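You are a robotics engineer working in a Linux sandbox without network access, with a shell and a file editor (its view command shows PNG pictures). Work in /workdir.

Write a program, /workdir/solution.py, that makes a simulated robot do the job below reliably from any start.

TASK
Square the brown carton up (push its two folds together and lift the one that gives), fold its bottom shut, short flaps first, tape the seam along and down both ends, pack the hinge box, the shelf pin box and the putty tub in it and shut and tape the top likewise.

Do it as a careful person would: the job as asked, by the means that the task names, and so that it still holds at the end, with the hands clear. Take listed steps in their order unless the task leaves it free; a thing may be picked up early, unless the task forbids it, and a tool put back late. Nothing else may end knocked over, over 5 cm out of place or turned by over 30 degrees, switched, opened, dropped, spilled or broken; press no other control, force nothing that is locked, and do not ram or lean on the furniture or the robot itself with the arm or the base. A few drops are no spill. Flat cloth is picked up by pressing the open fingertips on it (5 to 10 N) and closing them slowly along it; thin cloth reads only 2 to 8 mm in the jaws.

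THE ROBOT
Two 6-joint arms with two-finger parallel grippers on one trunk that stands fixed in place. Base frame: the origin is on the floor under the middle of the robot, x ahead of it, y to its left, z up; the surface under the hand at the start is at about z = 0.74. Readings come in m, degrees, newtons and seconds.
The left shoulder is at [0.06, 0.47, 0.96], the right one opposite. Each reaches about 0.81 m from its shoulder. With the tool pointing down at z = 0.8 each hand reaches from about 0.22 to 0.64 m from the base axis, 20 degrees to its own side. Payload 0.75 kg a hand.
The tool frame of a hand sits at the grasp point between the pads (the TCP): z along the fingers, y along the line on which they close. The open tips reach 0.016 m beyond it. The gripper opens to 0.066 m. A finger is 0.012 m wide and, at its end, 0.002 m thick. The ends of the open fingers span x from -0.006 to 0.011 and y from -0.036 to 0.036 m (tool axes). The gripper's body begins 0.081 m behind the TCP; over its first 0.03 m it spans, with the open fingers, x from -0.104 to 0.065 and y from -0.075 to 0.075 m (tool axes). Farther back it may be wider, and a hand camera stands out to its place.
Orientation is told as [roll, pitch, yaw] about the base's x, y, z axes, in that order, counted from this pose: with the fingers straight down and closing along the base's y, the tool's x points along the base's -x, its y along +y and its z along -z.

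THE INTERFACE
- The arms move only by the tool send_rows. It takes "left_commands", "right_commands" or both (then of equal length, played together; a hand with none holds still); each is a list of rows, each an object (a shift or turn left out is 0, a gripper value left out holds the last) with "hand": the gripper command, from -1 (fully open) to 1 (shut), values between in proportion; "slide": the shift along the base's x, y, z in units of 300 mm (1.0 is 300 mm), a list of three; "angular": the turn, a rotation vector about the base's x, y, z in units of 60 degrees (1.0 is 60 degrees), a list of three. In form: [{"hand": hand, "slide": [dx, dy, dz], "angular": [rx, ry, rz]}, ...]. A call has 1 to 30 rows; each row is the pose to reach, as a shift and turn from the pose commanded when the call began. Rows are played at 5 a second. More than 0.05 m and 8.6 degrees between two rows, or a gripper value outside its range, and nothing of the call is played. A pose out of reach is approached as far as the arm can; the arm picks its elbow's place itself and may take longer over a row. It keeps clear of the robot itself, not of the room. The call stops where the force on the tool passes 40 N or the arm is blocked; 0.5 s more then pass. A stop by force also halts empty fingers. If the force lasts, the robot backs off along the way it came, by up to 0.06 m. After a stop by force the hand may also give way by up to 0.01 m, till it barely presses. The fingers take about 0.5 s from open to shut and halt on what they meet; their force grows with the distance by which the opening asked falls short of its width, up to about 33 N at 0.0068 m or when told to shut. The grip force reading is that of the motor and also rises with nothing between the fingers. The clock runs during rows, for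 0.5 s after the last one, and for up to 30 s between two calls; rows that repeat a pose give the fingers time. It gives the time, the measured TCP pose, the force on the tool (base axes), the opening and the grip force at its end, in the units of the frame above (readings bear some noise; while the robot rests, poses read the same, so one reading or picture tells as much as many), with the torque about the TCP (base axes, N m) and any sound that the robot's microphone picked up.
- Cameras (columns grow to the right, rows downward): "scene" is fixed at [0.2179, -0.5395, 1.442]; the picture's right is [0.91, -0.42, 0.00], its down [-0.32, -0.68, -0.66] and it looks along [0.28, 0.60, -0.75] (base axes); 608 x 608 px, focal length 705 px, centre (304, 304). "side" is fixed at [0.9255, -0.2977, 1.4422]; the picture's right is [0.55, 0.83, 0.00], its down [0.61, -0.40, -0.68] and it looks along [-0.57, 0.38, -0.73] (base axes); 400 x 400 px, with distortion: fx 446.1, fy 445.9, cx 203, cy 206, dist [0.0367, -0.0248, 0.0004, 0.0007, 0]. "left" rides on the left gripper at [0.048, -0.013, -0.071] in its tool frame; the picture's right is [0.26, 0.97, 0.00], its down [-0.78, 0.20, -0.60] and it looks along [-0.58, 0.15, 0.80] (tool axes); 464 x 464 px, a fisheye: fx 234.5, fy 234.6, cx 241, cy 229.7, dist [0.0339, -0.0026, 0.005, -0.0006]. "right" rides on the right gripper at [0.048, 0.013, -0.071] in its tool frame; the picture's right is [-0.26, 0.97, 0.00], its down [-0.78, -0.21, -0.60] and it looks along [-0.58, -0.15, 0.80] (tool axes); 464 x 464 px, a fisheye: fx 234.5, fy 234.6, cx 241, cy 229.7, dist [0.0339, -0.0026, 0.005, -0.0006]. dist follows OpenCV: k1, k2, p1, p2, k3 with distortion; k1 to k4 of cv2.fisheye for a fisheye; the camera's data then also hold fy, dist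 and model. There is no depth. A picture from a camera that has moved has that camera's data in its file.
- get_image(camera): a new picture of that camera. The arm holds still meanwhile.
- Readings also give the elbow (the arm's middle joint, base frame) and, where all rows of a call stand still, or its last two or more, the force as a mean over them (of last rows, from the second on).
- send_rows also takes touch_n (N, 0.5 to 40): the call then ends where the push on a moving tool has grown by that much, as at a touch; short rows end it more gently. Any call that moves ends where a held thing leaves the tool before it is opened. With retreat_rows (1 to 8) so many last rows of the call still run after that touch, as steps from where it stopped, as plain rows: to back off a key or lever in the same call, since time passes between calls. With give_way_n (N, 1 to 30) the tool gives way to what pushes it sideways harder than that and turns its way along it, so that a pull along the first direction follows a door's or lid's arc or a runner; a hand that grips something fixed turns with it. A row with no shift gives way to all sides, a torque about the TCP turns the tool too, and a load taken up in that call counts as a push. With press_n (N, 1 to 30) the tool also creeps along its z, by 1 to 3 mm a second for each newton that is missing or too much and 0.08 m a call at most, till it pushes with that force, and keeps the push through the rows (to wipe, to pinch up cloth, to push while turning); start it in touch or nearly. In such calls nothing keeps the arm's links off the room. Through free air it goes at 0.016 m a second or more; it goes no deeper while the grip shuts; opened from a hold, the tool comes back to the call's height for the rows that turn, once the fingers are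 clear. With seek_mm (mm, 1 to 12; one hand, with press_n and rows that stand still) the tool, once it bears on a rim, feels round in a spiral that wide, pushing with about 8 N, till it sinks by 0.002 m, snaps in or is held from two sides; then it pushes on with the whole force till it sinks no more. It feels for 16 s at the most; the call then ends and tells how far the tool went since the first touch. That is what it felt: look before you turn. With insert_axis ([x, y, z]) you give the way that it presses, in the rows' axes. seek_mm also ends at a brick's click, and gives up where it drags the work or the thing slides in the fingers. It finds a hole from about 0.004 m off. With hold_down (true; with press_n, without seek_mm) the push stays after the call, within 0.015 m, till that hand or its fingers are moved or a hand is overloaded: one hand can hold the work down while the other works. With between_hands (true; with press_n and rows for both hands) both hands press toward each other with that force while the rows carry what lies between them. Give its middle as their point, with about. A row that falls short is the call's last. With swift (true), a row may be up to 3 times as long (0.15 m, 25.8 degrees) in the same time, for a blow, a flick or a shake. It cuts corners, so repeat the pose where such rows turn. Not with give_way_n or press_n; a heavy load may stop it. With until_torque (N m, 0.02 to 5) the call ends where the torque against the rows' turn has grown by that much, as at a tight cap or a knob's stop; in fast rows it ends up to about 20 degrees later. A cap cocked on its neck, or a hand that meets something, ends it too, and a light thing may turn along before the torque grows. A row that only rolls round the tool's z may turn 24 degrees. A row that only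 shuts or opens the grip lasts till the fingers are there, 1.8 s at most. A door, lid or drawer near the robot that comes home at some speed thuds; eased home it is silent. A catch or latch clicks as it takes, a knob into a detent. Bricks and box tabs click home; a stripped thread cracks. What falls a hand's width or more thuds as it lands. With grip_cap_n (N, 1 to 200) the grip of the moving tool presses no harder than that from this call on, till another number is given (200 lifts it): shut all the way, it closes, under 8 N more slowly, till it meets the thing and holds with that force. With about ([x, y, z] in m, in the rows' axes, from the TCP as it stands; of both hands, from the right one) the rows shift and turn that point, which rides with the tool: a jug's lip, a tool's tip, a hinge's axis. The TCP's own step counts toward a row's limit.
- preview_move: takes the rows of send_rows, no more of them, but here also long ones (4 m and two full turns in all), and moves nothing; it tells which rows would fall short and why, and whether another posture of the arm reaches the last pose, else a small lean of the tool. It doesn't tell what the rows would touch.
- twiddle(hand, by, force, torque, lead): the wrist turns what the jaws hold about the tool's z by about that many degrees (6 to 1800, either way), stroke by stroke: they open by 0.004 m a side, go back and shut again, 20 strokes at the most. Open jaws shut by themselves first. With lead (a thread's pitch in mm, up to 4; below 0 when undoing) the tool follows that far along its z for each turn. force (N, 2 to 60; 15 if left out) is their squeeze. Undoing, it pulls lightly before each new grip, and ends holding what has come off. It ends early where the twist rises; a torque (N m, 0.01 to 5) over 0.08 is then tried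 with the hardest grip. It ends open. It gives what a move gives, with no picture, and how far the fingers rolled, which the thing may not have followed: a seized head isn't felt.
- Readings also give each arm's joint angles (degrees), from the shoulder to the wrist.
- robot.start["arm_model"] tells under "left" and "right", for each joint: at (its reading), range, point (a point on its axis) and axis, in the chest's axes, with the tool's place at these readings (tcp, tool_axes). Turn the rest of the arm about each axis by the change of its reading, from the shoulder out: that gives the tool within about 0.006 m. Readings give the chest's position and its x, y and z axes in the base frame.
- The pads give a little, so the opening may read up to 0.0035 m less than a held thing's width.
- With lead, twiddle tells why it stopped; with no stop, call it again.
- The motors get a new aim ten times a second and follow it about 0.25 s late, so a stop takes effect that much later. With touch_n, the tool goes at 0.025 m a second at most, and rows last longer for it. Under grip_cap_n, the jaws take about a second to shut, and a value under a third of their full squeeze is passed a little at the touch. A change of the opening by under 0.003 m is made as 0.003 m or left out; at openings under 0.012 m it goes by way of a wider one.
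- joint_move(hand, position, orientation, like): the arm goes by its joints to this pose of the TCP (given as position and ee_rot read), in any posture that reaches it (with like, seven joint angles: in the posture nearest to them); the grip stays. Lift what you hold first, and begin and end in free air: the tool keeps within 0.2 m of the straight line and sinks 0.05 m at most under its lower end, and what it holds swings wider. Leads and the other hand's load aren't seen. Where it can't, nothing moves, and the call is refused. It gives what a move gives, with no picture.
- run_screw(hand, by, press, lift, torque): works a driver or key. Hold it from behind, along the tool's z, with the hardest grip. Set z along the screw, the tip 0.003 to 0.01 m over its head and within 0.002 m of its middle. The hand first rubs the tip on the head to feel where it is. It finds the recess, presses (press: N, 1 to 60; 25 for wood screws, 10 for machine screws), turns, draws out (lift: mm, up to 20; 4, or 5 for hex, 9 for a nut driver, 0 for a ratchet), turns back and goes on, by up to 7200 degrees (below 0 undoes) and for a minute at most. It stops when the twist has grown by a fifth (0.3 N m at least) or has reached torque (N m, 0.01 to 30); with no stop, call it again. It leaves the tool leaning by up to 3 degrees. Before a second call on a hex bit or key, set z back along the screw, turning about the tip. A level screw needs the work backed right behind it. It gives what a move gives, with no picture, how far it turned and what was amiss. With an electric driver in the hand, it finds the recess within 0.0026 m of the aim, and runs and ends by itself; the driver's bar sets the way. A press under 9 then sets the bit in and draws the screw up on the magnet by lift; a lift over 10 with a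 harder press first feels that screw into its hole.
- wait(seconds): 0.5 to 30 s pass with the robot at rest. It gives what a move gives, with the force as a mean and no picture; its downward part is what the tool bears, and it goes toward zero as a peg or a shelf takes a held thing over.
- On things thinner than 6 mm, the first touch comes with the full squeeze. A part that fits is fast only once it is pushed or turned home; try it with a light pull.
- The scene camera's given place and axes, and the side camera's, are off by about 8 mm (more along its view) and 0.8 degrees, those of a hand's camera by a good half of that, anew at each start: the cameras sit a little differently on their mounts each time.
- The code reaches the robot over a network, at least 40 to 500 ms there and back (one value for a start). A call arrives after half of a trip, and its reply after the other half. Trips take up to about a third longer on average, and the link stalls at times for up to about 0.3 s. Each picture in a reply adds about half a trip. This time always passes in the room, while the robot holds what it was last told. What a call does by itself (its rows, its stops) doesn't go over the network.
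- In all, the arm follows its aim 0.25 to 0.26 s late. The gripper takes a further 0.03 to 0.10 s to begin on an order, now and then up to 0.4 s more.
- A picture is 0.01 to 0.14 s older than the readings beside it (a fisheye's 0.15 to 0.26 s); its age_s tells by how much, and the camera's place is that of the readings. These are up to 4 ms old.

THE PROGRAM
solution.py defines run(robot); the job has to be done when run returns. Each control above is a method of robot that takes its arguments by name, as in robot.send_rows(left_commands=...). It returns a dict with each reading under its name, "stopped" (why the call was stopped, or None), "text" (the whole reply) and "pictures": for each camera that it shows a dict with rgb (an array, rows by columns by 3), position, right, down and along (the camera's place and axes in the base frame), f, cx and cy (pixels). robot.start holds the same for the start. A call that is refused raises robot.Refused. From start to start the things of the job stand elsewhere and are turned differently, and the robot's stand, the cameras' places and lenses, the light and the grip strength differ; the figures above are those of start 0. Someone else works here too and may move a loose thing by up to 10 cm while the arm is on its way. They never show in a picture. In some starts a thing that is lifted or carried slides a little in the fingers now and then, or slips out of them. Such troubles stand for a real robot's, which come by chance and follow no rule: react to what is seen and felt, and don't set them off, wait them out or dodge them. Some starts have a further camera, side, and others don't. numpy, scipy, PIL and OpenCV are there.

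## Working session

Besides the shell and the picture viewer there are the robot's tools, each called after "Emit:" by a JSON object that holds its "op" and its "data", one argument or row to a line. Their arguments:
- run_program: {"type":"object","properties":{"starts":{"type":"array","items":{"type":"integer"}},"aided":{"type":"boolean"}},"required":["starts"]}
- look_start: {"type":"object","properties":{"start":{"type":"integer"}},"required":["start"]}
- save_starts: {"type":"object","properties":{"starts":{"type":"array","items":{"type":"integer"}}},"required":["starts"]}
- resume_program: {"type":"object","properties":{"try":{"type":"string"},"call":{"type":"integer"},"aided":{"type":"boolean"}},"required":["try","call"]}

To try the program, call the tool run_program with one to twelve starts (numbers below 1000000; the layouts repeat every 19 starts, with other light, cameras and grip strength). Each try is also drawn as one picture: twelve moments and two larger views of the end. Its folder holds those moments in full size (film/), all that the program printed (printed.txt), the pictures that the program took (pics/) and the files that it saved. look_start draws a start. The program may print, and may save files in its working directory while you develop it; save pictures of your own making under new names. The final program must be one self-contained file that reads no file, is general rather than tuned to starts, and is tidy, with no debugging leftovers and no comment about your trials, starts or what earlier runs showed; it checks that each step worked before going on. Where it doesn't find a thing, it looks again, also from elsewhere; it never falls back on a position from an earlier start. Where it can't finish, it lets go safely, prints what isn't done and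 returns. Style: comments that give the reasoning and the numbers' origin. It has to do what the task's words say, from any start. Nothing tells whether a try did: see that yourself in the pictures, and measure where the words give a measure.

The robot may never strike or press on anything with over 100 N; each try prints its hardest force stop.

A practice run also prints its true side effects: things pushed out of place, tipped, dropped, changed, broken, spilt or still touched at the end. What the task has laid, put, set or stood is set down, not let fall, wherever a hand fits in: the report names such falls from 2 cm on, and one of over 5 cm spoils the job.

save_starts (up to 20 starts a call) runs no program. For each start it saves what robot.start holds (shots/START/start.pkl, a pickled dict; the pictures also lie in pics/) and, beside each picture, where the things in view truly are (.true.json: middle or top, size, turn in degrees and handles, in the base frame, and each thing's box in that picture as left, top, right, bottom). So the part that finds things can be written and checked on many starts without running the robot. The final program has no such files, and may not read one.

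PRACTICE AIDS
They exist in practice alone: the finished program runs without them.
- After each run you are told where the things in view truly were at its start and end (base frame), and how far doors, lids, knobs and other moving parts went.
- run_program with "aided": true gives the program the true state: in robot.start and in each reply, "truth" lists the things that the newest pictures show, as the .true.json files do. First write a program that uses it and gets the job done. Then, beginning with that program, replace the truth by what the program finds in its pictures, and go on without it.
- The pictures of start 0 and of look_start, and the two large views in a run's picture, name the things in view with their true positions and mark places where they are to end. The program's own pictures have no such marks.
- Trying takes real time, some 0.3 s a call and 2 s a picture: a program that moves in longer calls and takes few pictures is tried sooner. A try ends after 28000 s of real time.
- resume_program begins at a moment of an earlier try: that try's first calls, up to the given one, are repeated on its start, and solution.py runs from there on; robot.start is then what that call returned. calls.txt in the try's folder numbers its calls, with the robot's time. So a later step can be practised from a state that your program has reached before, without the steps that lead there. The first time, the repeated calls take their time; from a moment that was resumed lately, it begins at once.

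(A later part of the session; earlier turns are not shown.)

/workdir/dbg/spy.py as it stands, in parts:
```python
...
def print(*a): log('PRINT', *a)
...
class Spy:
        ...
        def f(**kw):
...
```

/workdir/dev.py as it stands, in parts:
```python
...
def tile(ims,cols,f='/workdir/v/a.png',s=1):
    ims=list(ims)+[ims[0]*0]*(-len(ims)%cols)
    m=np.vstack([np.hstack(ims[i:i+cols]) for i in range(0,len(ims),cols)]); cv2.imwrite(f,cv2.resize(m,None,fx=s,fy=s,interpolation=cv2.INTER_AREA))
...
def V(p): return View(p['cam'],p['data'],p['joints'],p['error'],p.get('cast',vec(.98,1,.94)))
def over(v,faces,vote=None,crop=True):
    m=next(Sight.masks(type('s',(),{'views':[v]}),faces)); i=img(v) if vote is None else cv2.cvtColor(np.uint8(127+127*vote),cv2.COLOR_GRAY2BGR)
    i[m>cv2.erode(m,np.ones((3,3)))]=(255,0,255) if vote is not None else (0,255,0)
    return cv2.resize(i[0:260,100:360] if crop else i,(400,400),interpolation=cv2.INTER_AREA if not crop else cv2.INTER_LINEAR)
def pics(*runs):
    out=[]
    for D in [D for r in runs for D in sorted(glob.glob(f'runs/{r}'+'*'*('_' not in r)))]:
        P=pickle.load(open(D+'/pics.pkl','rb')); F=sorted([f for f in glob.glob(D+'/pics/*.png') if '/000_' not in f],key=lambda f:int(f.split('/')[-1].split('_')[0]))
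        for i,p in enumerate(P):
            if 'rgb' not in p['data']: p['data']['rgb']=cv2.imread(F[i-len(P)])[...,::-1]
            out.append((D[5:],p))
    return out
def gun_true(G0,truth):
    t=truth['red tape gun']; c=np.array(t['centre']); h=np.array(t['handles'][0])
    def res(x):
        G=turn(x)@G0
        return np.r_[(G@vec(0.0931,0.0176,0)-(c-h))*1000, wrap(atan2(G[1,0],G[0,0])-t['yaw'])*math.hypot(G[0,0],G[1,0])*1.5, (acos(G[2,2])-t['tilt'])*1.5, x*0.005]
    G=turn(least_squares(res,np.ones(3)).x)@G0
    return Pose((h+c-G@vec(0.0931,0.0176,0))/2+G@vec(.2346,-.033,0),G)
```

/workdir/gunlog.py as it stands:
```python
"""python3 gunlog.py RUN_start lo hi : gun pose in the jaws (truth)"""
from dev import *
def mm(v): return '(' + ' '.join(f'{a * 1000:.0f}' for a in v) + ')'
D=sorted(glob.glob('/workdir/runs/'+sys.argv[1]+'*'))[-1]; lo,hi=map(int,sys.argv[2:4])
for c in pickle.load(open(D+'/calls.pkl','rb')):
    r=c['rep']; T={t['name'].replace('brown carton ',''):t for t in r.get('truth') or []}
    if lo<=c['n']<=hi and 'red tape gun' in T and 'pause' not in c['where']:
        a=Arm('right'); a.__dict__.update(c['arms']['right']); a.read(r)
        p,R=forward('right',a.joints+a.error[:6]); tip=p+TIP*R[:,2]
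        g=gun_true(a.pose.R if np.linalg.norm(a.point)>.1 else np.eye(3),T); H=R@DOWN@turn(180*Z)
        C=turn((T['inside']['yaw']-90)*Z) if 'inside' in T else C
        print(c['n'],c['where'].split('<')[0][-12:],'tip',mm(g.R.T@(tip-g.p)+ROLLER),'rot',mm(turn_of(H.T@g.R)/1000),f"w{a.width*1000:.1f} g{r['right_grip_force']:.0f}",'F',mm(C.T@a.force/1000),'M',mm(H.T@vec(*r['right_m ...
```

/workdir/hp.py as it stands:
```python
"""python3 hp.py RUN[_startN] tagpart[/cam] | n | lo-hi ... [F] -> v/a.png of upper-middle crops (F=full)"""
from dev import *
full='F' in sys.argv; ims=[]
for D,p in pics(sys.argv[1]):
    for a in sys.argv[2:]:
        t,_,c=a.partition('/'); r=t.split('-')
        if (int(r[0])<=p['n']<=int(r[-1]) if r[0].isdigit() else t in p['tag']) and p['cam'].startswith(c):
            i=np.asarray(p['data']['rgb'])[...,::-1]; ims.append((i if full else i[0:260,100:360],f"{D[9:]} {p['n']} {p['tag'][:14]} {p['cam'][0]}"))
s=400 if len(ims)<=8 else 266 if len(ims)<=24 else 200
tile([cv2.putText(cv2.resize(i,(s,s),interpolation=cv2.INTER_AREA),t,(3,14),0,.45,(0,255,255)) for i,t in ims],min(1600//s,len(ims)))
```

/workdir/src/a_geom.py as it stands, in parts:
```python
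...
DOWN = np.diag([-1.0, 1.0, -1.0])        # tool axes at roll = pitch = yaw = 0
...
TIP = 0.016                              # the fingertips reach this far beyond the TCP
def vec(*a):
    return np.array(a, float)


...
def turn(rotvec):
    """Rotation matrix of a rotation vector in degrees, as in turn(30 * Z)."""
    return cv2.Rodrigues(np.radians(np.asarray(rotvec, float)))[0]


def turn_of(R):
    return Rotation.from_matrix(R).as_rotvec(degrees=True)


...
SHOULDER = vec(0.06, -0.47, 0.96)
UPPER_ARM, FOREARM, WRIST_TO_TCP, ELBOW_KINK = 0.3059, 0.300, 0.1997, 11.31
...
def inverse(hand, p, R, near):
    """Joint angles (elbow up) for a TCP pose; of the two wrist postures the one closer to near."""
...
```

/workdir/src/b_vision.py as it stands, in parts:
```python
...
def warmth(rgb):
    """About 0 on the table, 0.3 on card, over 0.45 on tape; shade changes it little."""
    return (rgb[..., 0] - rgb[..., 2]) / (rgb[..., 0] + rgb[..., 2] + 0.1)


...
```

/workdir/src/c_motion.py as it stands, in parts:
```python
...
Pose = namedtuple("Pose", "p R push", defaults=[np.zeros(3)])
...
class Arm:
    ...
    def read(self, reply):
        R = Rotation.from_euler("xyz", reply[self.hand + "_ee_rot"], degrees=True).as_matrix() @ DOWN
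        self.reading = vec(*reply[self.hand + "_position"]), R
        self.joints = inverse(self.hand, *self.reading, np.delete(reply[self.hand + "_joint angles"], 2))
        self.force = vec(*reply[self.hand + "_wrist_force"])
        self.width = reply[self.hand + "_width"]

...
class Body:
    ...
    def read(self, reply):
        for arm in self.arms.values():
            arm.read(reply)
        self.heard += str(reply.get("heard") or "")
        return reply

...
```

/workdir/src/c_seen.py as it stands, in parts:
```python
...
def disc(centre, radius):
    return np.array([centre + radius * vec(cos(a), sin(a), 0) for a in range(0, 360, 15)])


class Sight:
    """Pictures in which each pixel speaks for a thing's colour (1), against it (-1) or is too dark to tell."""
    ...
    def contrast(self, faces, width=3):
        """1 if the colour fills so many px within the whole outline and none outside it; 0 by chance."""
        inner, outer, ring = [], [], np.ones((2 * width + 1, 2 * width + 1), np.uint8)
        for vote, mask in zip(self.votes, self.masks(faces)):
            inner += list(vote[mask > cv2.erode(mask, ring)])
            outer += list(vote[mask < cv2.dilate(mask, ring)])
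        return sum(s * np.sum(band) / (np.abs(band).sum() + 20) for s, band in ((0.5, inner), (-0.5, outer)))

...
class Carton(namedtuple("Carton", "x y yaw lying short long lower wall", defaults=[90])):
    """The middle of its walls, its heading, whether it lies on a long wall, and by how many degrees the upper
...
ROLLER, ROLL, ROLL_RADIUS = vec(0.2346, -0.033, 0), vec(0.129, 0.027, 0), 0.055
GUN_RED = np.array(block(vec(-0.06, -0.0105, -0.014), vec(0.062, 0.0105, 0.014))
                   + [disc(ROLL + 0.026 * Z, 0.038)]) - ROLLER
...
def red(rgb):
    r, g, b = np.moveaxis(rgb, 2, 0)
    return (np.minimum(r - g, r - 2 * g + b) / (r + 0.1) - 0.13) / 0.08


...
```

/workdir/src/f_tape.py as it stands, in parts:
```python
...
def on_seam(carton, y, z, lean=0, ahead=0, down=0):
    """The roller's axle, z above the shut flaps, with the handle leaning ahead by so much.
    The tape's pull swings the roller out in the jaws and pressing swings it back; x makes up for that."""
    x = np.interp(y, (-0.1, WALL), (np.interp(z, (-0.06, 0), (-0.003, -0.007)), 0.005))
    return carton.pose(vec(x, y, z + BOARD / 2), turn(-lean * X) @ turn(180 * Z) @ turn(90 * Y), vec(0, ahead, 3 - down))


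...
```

```bash
cd /workdir && python3 gunlog.py 054_start5 130 165 | cut -c1-140; python3 hp.py 054_start5 135-145 F; ls runs/050_start1/film runs/047_start1/pics | head -40
```

```text
130 jump:7 tip (41 4 156) rot (-21 -6 -1) w65.8 g0 F (1 -0 1) M (8 -17 -1) 
131 take_gun:4 tip (52 -13 46) rot (-11 -8 -1) w40.8 g0 F (1 -1 2) M (5 13 -3) 
134 take_gun:9 tip (42 3 -22) rot (-11 -8 -0) w40.8 g0 F (1 -2 2) M (-0 13 2) 
135 grip:1 tip (41 4 -24) rot (-6 -8 0) w21.8 g28 F (1 -1 6) M (-23 22 -2) 
136 seal:8 tip (43 -1 -28) rot (-11 -4 -0) w21.8 g28 F (4 -4 -8) M (-16 15 -15) 
137 seal:8 tip (44 -4 -24) rot (-6 -3 -1) w21.8 g28 F (1 -2 -1) M (1 -16 -9) 
138 tape:1 tip (42 -5 -23) rot (-7 -4 -0) w21.8 g28 F (-6 1 -5) M (-4 13 -7) 
141 tape:3 tip (42 -6 -22) rot (-6 -4 -0) w21.8 g28 F (-4 -0 -4) M (-1 -6 -8) 
144 tape:7 tip (43 -4 -24) rot (-9 -4 -0) w21.8 g28 F (-3 1 -4) M (-3 -3 -7) 
145 _first_end:2 tip (43 -5 -23) rot (-5 -4 0) w21.8 g28 F (-0 -0 -1) M (-2 -16 -4) 
146 _first_end:4 tip (43 -5 -26) rot (-4 6 8) w23.6 g28 F (1 -5 -5) M (-0 33 68) 
147 _first_end:6 tip (43 -5 -25) rot (-1 8 9) w23.8 g28 F (1 -4 -10) M (-1 26 71) 
148 _first_end:6 tip (43 -6 -25) rot (-2 8 10) w23.9 g28 F (1 -5 -8) M (1 13 68) 
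149 _first_end:6 tip (43 -6 -25) rot (-1 8 9) w23.9 g28 F (2 -3 -10) M (2 33 68) 
150 _first_end:7 tip (43 -7 -24) rot (2 13 0) w21.7 g28 F (2 -0 -8) M (-0 -5 -1) 
151 _first_end:8 tip (42 -7 -24) rot (4 19 3) w22.1 g28 F (-6 -5 -4) M (6 -9 58) 
152 tape:10 tip (42 -7 -24) rot (6 20 0) w21.8 g28 F (-6 -1 -4) M (-2 -6 -6) 
153 tape:11 tip (42 -6 -25) rot (3 20 1) w21.8 g28 F (-4 -1 -4) M (1 -6 -1) 
154 tape:12 tip (43 -7 -25) rot (4 20 1) w21.8 g28 F (-4 -0 -4) M (-2 -6 -4) 
155 tape:13 tip (36 -6 -30) rot (5 30 4) w21.9 g28 F (-11 -13 -2) M (45 6 67) 
156 tape:13 tip (36 -5 -31) rot (2 28 7) w22.2 g28 F (-11 -15 1) M (49 -20 65) 
157 n_last_end:2 tip (25 -1 -33) rot (-5 11 3) w19.7 g29 F (-7 -5 -0) M (10 -15 12) 
158 n_last_end:3 tip (25 0 -33) rot (-5 11 2) w19.4 g28 F (-5 1 4) M (-22 5 18) 
159 n_last_end:4 tip (25 -0 -32) rot (-5 10 2) w19.4 g28 F (-1 7 6) M (-34 11 55) 
160 n_last_end:5 tip (26 -1 -33) rot (-5 12 4) w19.9 g28 F (5 14 6) M (-35 18 85) 
161 n_last_end:6 tip (26 -1 -32) rot (-5 13 6) w20.8 g28 F (3 12 6) M (-30 32 92) 
162 n_last_end:7 tip (27 -1 -33) rot (-4 14 11) w22.2 g28 F (-7 -5 4) M (32 17 101) 
163 lift_off:6 tip (26 -3 -32) rot (-4 10 -0) w19.3 g28 F (2 3 -8) M (15 -9 -33) 
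164 lift_off:7 tip (28 -5 -31) rot (-5 8 -1) w19.3 g28 F (6 -1 -6) M (6 9 -13) 
165 lift_off:7 tip (28 -6 -30) rot (-2 8 -1) w19.3 g28 F (6 -1 -5) M (6 14 -10) 
runs/047_start1/pics:
111_right.json
111_right.png
121_left.json
121_left.png
122_right.json
122_right.png
124_right.json
124_right.png
127_right.json
127_right.png
135_left.json
135_left.png
136_right.json
136_right.png
138_left.json
138_left.png
141_left.json
141_left.png
173_left.json
173_left.png
174_right.json
174_right.png

runs/050_start1/film:
00_246s.png
01_246s.png
02_259s.png
03_259s.png
04_259s.png
05_260s.png
06_260s.png
07_271s.png
08_271s.png
09_271s.png
10_272s.png
11_272s.png
```

View /workdir/v/a.png

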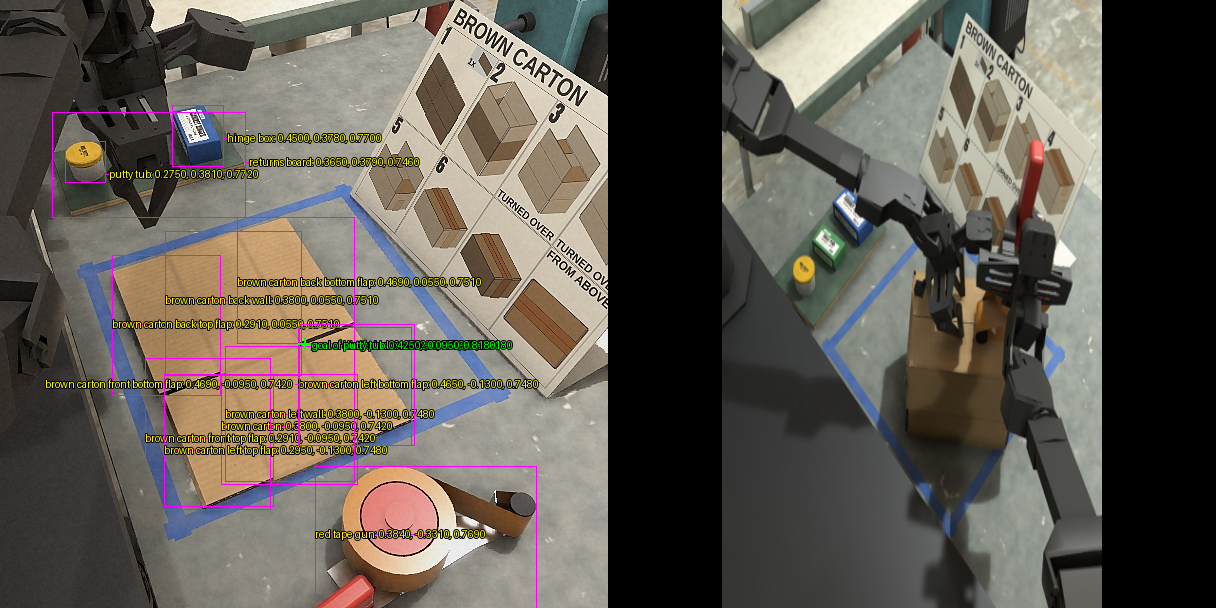

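```bash
cd /workdir && python3 -c "
import cv2,numpy as np
a=[cv2.resize(cv2.imread(f),(608,608)) for f in ['start0/pics/000_scene.png','runs/050_start1/film/07_271s.png']]
cv2.imwrite('v/a.png',np.hstack(a))"
```

```text
(no output)
```

View /workdir/v/a.png

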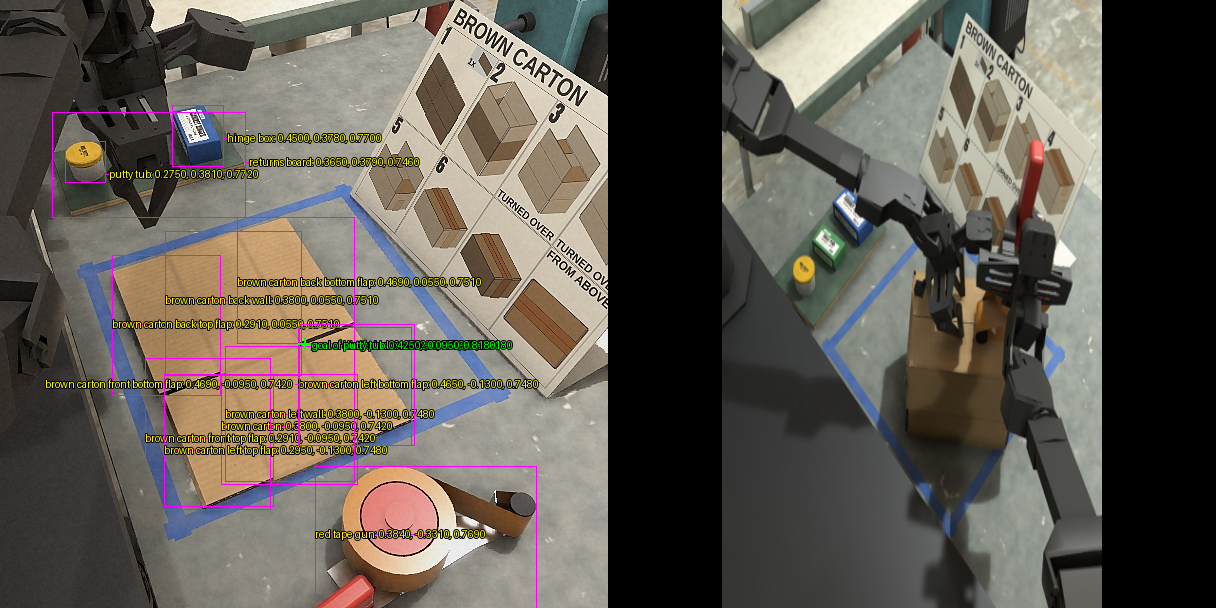

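```bash
cd /workdir && cat > t17.py <<'E'
from dev import *
def amber(rgb):
    return np.minimum((warmth(rgb) - 0.4) / 0.06, -red(rgb)).clip(-0.5)
rim = np.r_[disc(ROLL, ROLL_RADIUS), [ROLL + ROLL_RADIUS * X, ROLLER + 0.012 * X]] - ROLLER
GUN_AMBER = np.array([(a - 0.024 * Z, a + 0.024 * Z, b + 0.024 * Z, b - 0.024 * Z) for a, b in zip(rim, rim[1:])])
def fit(view,gun,tips):
    def slipped(x):
        pivot, twist, deep = x
        R = turn(gun.R @ vec(0, pivot, twist))
        return Pose(tips + R @ (gun.p - tips) + gun.R @ vec(0, 0, deep), R @ gun.R)
    faces=lambda g: g.p+GUN_AMBER@g.R.T
    s=Sight([view],amber)
    x=s.fit(lambda x: faces(slipped(x)),[(p,0,0) for p in range(-20,21,4)],(3,3,.004))
    g=slipped(x); return g,s.contrast(faces(g),6),s,faces(g),x
ims=[]
for D,p in pics('053','054','055'):
    if p['tag'].startswith('tape:') and p['cam']=='left':
        v=V(p); g0=p['poses']['right']; tips=g0.p+g0.R@(vec(.043,0,-.022)-ROLLER)
        t=time.time(); g,q,s,F,x=fit(v,g0,tips); T=gun_true(g0.R,p['truth'])
        print(D,p['n'],'before',(T.R.T@(g0.p-T.p)*1000).round(),'after',(T.R.T@(g.p-T.p)*1000).round(),turn_of(T.R.T@g.R).round(),x*(1,1,1000),f'{q:.2f} {time.time()-t:.1f}s')
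        ims+= [over(v,F,crop=False),over(v,F,s.votes[0],crop=False)]
tile(ims[:24],6,s=.66)
E
python3 t17.py; grep "roll" runs/054_start5/log.txt | awk '{print $1,$3,$4,$5,$6,$7,$NF}' | tr '\n' ';' | cut -c1-2200
```

```text
[145] (-150 -58) (-4 -153 -63) -1);[146] (-126 -58) (21 -126 -74) -5);[147] (-126 -40) (27 -126 -52) -10);[148] (-126 -20) (26 -126 -32) -8);[149] (-126 0) (25 -125 -13) -10);[150] (-112 23) (50 -113 19) -8);[151] (-80 12) (57 -128 -11) -4);[156] (100 12) (84 -53 20) FT=12;[157] (105 12) (43 38 12) FT=6;[158] (126 -3) (54 43 12) FT=6;[159] (126 -18) (51 43 12) FT=6;[160] (126 -34) (51 42 12) FT=6;[161] (126 -34) (51 39 13) FT=6;[162] (137 -34) (51 39 15) FT=6;[165] (-170 75) (-8 -207 50) FT=4;[247] (-150 -58) (-6 -146 -59) -2);[248] (-126 -58) (19 -126 -69) -3);[249] (-126 -40) (20 -125 -50) -10);[250] (-126 -20) (22 -127 -31) -10);[251] (-126 0) (21 -127 -11) -10);[252] (-112 23) (42 -107 20) -9);[253] (-80 12) (60 -128 -6) -4);[258] (100 12) (83 -53 21) FT=11;[259] (105 12) (44 39 12) FT=7;[260] (126 -3) (57 43 12) FT=6;[261] (126 -18) (56 41 14) FT=6;[262] (126 -34) (56 41 12) FT=7;[263] (126 -34) (54 40 14) FT=7;[264] (137 -34) (55 40 14) FT=7;[267] (-170 75) (-14 -201 51) FT=5;[349] (-150 -58) (-10 -149 -60) -1);[351] (-126 -58) (9 -127 -70) -3);[352] (-126 -40) (8 -125 -50) rip;[353] (-126 -20) (12 -127 -31) rip;[354] (-126 0) (11 -126 -11) rip;[355] (-112 23) (16 -104 18) -9);[356] (-80 12) (18 -78 13) 10);[361] (100 12) (35 54 14) snap;[362] (105 12) (36 92 12) BB=53;[363] (126 -3) (43 119 8) BB=53;[364] (126 -18) (43 120 7) BB=53;[365] (126 -34) (43 119 10) BB=53;[366] (126 -34) (48 119 9) BB=53;[367] (137 -34) (42 135 -45) FT=2;[370] (-170 75) (18 -167 65) FT=2;[408] (-150 -58) (-22 -143 -57) -2);[409] (-126 -58) (33 -127 -71) -4);[410] (-126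 -40) (33 -127 -52) -9);[411] (-126 -20) (32 -127 -30) -10);[412] (-126 0) (30 -128 -10) -10);[413] (-112 23) (43 -112 21) -8);[414] (-80 12) (55 -131 -8) -4);[419] (100 12) (81 -52 22) W=87;[420] (105 12) (48 39 13) W=88;[421] (126 -3) (60 43 14) W=88;[422] (126 -18) (60 42 13) W=87;[423] (126 -34) (59 42 12) W=87;[424] (126 -34) (59 41 13) W=87;[425] (137 -34) (59 42 13) W=87;[428] (-170 75) (-7 -209 54) W=87;Traceback (most recent call last):
  File "/workdir/t17.py", line 16, in <module>
    for D,p in pics('053','054','055'):
               ~~~~^^^^^^^^^^^^^^^^^^^
  File "/workdir/dev.py", line 31, in pics
    P=pickle.load(open(D+'/pics.pkl','rb')); F=sorted([f for f in glob.glob(D+'/pics/*.png') if '/000_' not in f],key=lambda f:int(f.split('/')[-1].split('_')[0]))
                  ~~~~^^^^^^^^^^^^^^^^^^^^
FileNotFoundError: [Errno 2] No such file or directory: 'runs/053_start4/pics.pkl'
```

View /workdir/v/a.png

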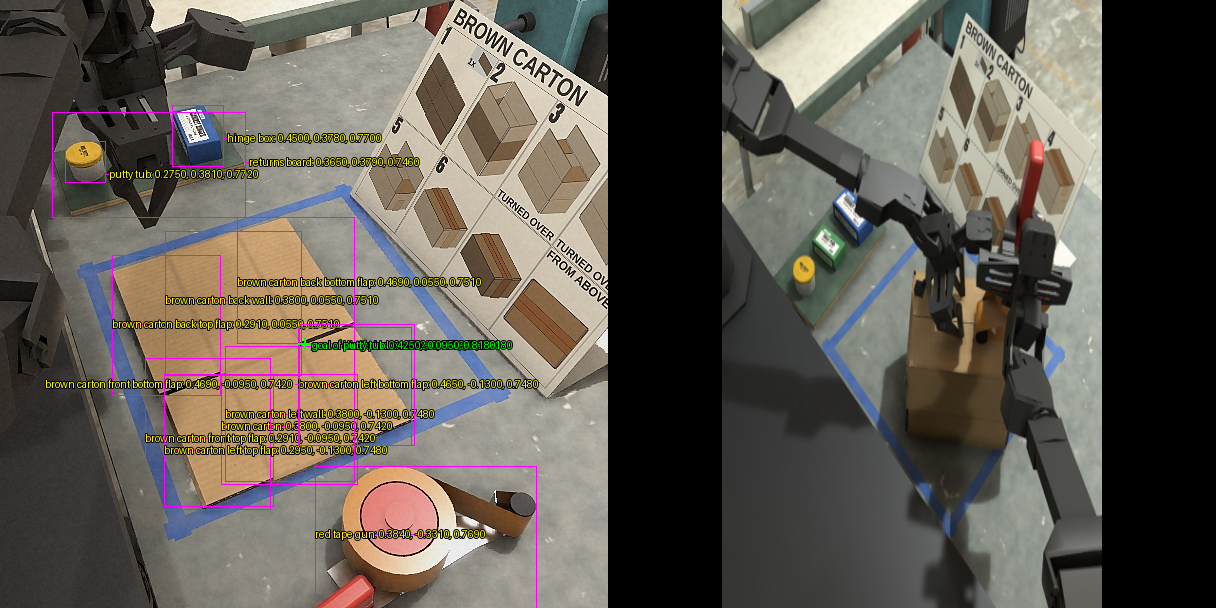

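```bash
cd /workdir && sed -i "s|^        P=pickle.load(open(D+'/pics.pkl','rb'))|        if not glob.glob(D+'/pics.pkl'): continue\n&|" dev.py && python3 t17.py
```

```text
053_start6 252 before [-1.  2.  0.] after [-1.  3.  4.] [-3. -0.  1.] [0.04 0.3  4.34] 0.77 0.1s
054_start5 143 before [-3. -6.  2.] after [-2. -3.  4.] [-5. -0.  1.] [0.4  1.   4.26] 0.77 0.0s
054_start5 245 before [-2. -3. -5.] after [ 0.  6. -1.] [1. 0. 3.] [1.26 2.76 8.73] 0.81 0.0s
054_start5 347 before [-2. -5. -2.] after [0. 2. 0.] [-0.  0.  2.] [1.77 2.22 7.94] 0.80 0.0s
054_start5 406 before [ 0. -0. -8.] after [ -3. -11.  10.] [-11.  -0.  -3.] [-2.03 -4.12  8.06] 0.72 0.0s
054_start7 176 before [ 0.  4. -7.] after [-1.  1.  6.] [-3. -1. -1.] [-2.59 -1.32  3.8 ] 0.75 0.0s
054_start8 195 before [-3. -1.  9.] after [-0.  9.  6.] [-4. -0.  2.] [3.44 3.1  9.43] 0.73 0.0s
055_start5 160 before [  2.   1. -12.] after [2. 5. 6.] [-9. -0.  2.] [-3.34  0.39  7.46] 0.78 0.0s
```

View /workdir/v/a.png

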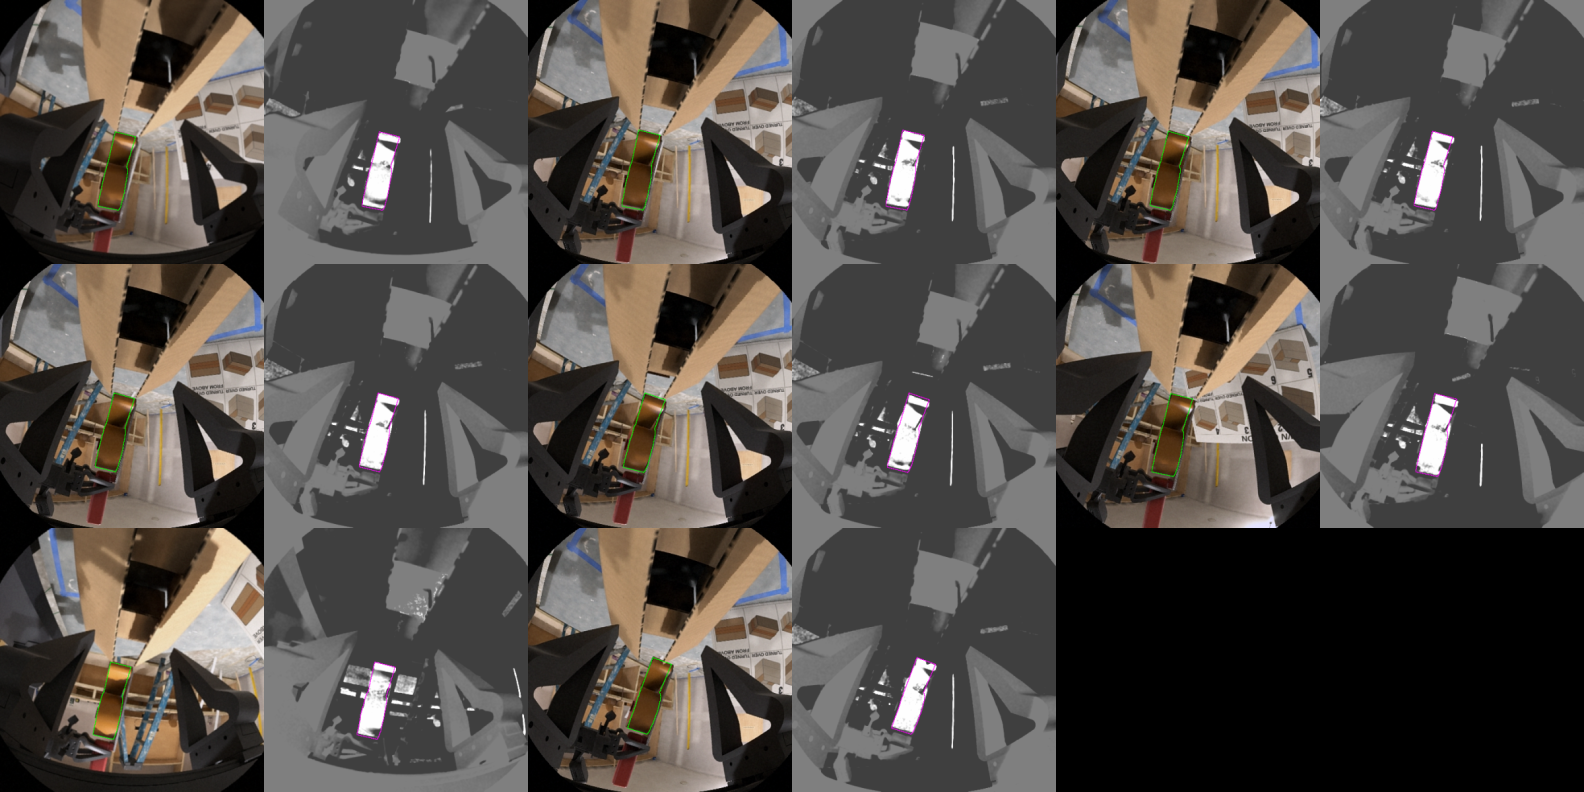

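```bash
cd /workdir && cat > t17.py <<'E'
from dev import *
def amber(rgb):
    return np.maximum((warmth(rgb) - 0.4) / 0.06, red(rgb)).clip(-0.5)
def model(w=.024,z0=0,end=(.012,0,0),handle=True):
    rim = np.r_[disc(ROLL, ROLL_RADIUS), [ROLL + ROLL_RADIUS * X, ROLLER + end]]
    F=[(a - w * Z, a + w * Z, b + w * Z, b - w * Z) for a, b in zip(rim, rim[1:])]
    return np.array(list(np.array(F)+z0*Z)+[f[::6] for f in GUN_RED[:6*handle]+ROLLER])-ROLLER
def fit(view,gun,tips,G,mask):
    def slipped(x):
        y=np.zeros(5); y[mask]=x
        R = turn(gun.R @ y[:3])
        return Pose(tips + R @ (gun.p - tips) + gun.R @ vec(y[3], 0, y[4]), R @ gun.R)
    faces=lambda g: g.p+G@g.R.T
    s=Sight([view],amber)
    x=s.fit(lambda x: faces(slipped(x)),[vec(0,p,0,0,0)[mask] for p in range(-20,21,4)],vec(4,3,3,.004,.004)[mask])
    g=slipped(x); return g,s.contrast(faces(g),6),s,faces(g),x
P=[(D,p) for D,p in pics('053','054','055') if p['tag'].startswith('tape:') and p['cam']=='left']
for name,G,mask in [('5dof',model(),[0,1,2,3,4]),('4dof',model(),[0,1,2,4]),('nodeep',model(),[0,1,2]),('nohandle nodeep',model(handle=False),[0,1,2])]:
  ims=[]; print(name)
  for D,p in P:
        v=V(p); g0=p['poses']['right']; tips=g0.p+g0.R@(vec(.043,0,-.014)-ROLLER)
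        g,q,s,F,x=fit(v,g0,tips,G,mask); T=gun_true(g0.R,p['truth'])
        print((T.R.T@(g.p-T.p)*1000).round().astype(int),turn_of(T.R.T@g.R).round().astype(int),f'{q:.2f}',end='; ')
        ims+= [cv2.resize(over(v,F,crop=False)[170:400,90:250],None,fx=2.4,fy=2.4)]
  print()
  if name=='5dof': tile(ims[:24],4)
E
python3 t17.py
```

```text
5dof
[2 3 5] [-3 -1  0] 0.60; [ 4 -3  7] [-11   0   0] 0.64; [  0 -11  -1] [ 1  1 -2] 0.65; [ 3 -8  2] [-6  1 -2] 0.63; [ -3 -21  10] [-4 -1 -5] 0.61; [  0 -13   3] [ 2  0 -5] 0.61; [ 4  6 10] [-7 -2  0] 0.58; [  1 -11   7] [-4  0 -2] 0.68; 
4dof
[-1  3  3] [-1  0  1] 0.58; [-2 -4  7] [-11   0  -1] 0.59; [ -5 -20  -3] [ 2  1 -5] 0.62; [-1 -1  3] [-8  1  0] 0.62; [-2 -9 11] [-14   0  -2] 0.54; [-3 -9  3] [ 2  0 -4] 0.58; [-2  3  8] [-5 -1  0] 0.55; [ 1 -3  3] [-3  1  0] 0.69; 
nodeep
[0 8 1] [ 1 -1  2] 0.51; [-3 -7  8] [-11  -1  -1] 0.45; [-2 -4 -5] [ 9 -3  0] 0.40; [-1  0 -2] [ 6 -2  1] 0.40; [-2 -4  5] [-1 -3  1] 0.34; [0 7 2] [ 5 -2  2] 0.43; [-1  6  6] [ 2 -4  1] 0.44; [-1 -9  7] [-1 -4 -1] 0.40; 
nohandle nodeep
[-1  4  8] [-7 -2  0] 0.67; [-1  5  7] [-8 -2  3] 0.59; [-1  2 -4] [ 9 -3  2] 0.62; [-2  0  7] [-6 -3  1] 0.58; [-3 -9  8] [-1 -4 -1] 0.52; [0 5 2] [ 4 -2  1] 0.66; [-1  7  7] [ 2 -4  2] 0.57; [1 3 4] [ 0 -3  3] 0.61; 
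```

View /workdir/v/a.png

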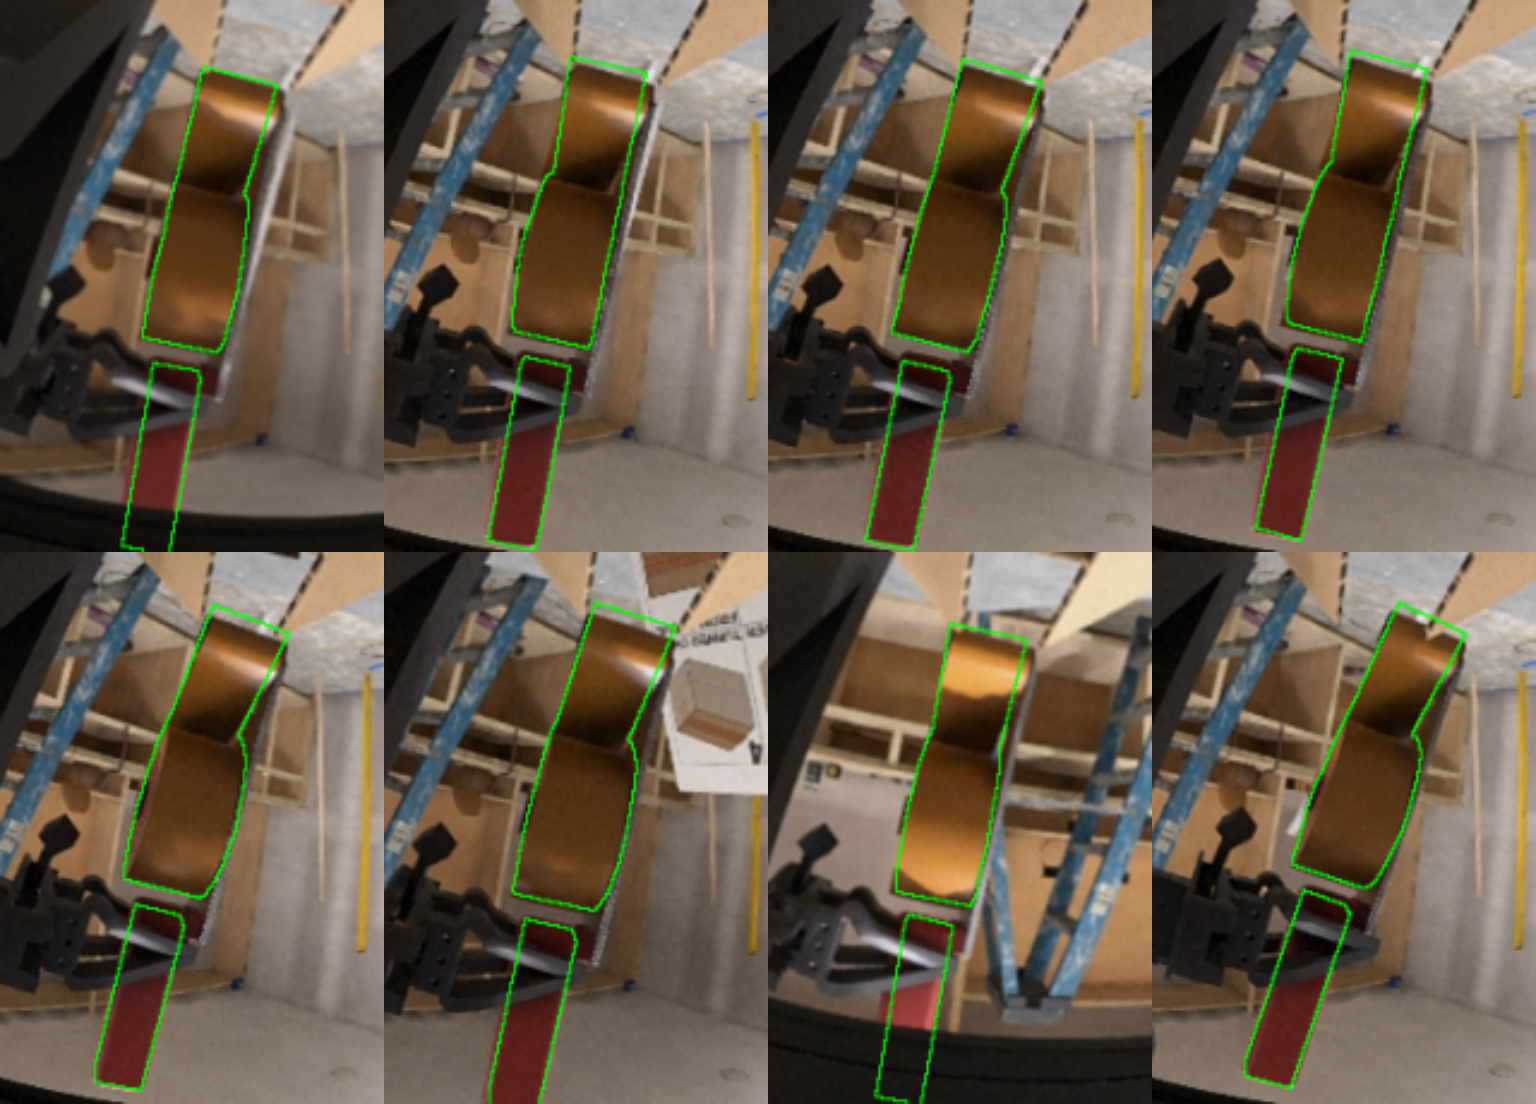

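```bash
cd /workdir && python3 - <<'E'
import re
s=open('t17.py').read()
s=s.replace("rim = np.r_[disc(ROLL, ROLL_RADIUS), [ROLL + ROLL_RADIUS * X, ROLLER + end]]","rim = np.r_[disc(ROLL, ROLL_RADIUS), disc(ROLLER, .0125)[::2]]")
s=s.replace("('nodeep',model(),[0,1,2]),('nohandle nodeep',model(handle=False),[0,1,2])","('3',model(),[1,2,4]),('nohandle',model(handle=False),[0,1,2,4])")
open('t17.py','w').write(s)
E
python3 t17.py; python3 -c "
from dev import *
print([p for D,p in pics('055')][-1]['truth']['red tape gun'])"
```

```text
5dof
[3 3 5] [-5 -1  0] 0.61; [3 0 6] [-10   0   1] 0.62; [ 3 -4  0] [-2  0  0] 0.65; [ 1 -7  4] [-9  1 -2] 0.64; [  0 -15   9] [-5 -1 -3] 0.63; [ 0 -9  5] [ 1 -1 -4] 0.60; [ 4  6 10] [-8 -2  0] 0.58; [11 28 -1] [-2  2  9] 0.75; 
4dof
[-1  2  4] [-3  0  0] 0.58; [-3 -8  5] [-6  0 -1] 0.59; [ -3 -11  -2] [ 3  0 -2] 0.60; [0 2 1] [-7  1  1] 0.61; [-1 -3 10] [-13   0   0] 0.53; [0 5 3] [2 0 1] 0.59; [-2  4  8] [-5 -1  0] 0.54; [ 1 -2  5] [-4  0  0] 0.68; 
3
[0 7 4] [-3  0  2] 0.58; [ 0 12  2] [-5  1  5] 0.59; [ 0 11 -1] [1 1 4] 0.61; [-2 -9  0] [ 0  0 -2] 0.60; [-2 -8 10] [-11   0  -2] 0.54; [ 2 15  4] [-3  1  3] 0.55; [-2  3  9] [-4 -2  0] 0.53; [ -2 -16  13] [-9  0 -5] 0.58; 
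nohandle
[-1  1  6] [-5 -1  0] 0.72; [-1  2  5] [-6 -1  2] 0.66; [-3 -9  0] [ 7 -3 -1] 0.58; [ -3 -12   0] [-3  1 -3] 0.72; [ -5 -16  11] [-3 -4 -3] 0.50; [ 1 11  3] [ 4 -2  3] 0.68; [ 0 14  5] [-3  0  3] 0.68; [2 1 7] [-5  0  1] 0.71; 
{'name': 'red tape gun', 'centre': [0.547, -0.192, 1.075], 'size': [0.307, 0.125, 0.058], 'yaw': 19.0, 'tilt': 101, 'foot_top_z': [0.916, 1.234], 'handles': [[0.521, -0.183, 1.166]]}
```

```bash
cd /workdir && cat > t18.py <<'E'
from dev import *
def q_at(c,st,piv,twist=0,rx=-5):
    g=on_seam(c,*st); G=g.R
    H=G@turn(vec(rx,piv,twist)).T; R=H@turn(180*Z)@DOWN
    tip=g.p+G@(vec(.043,0,-.023)-ROLLER); p=tip-TIP*R[:,2]
    return inverse('right',p,R,vec(40,0,90,-170,-60,10)),np.linalg.norm(p-WRIST_TO_TCP*R[:,2]-SHOULDER)
ST=[(-.19,.03),(-.10,-.058,4),(-.10,0,4),(-.08,.012),(0,.012),(.1,.012,26),(.128,.003,61),(.126,-.034,45),(.137,.075,45)]
for lower in 0,90:
  for place in (.376,-.01,40),(.376,-.01,50):
    c=Carton(*place,False,90,90,lower); print(place,lower)
    for piv,rx in (-4,-5),(10,0),(20,4):
        print(' ',piv,*[f"{q[3]:.0f}/{q[4]:.0f}/{d*1000:.0f}" for q,d in (q_at(c,s,piv,0,rx) for s in ST)])
E
python3 t18.py
```

```text
(0.376, -0.01, 40) 0
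  -4 -8/-30/382 17/-48/355 21/-38/369 25/-36/375 -137/41/399 -116/51/490 -112/54/555 -116/56/528 -103/51/560
  10 -66/-13/412 -164/23/371 -152/13/392 -147/11/399 -112/20/417 -88/46/513 -86/61/590 -90/56/555 -75/60/595
  20 -125/-21/443 -173/4/394 -5/6/419 -175/-8/425 -51/14/440 -66/49/537 -74/71/622 -72/62/581 -64/71/626
(0.376, -0.01, 50) 0
  -4 -35/-32/422 -4/-45/373 -5/-35/386 -3/-32/390 20/-34/394 -129/45/449 -125/52/498 -128/53/476 -114/45/508
  10 -85/-25/453 -24/-22/392 -42/-14/411 -49/-12/417 -159/9/417 -96/35/473 -97/54/531 -100/48/501 -83/49/543
  20 -119/-33/485 -80/-13/417 -121/-16/440 -123/-17/446 -161/-9/443 -67/37/499 -80/60/562 -79/51/527 -65/59/574
(0.376, -0.01, 40) 90
  -4 -6/-44/356 14/-60/347 16/-51/348 19/-49/353 35/-51/378 -123/56/474 -117/58/551 -120/60/525 -111/54/542
  10 -33/-23/378 10/-36/352 14/-26/362 15/-24/367 -138/28/387 -99/47/490 -92/61/582 -96/57/545 -85/57/572
  20 -86/-17/405 2/-18/369 -176/8/384 -6/-6/389 -112/12/405 -77/45/510 -76/70/610 -78/59/567 -67/67/599
(0.376, -0.01, 50) 90
  -4 -26/-43/398 -3/-57/364 -4/-48/366 -2/-46/368 16/-46/372 -136/53/432 -130/58/495 -133/59/472 -123/50/489
  10 -60/-29/423 -16/-35/373 -22/-25/383 -24/-24/386 8/-22/386 -112/38/448 -104/56/522 -109/51/490 -94/48/517
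  20 -97/-29/451 -42/-20/393 -68/-14/407 -75/-15/411 -33/-6/409 -84/34/470 -86/59/549 -88/50/512 -74/53/545
```

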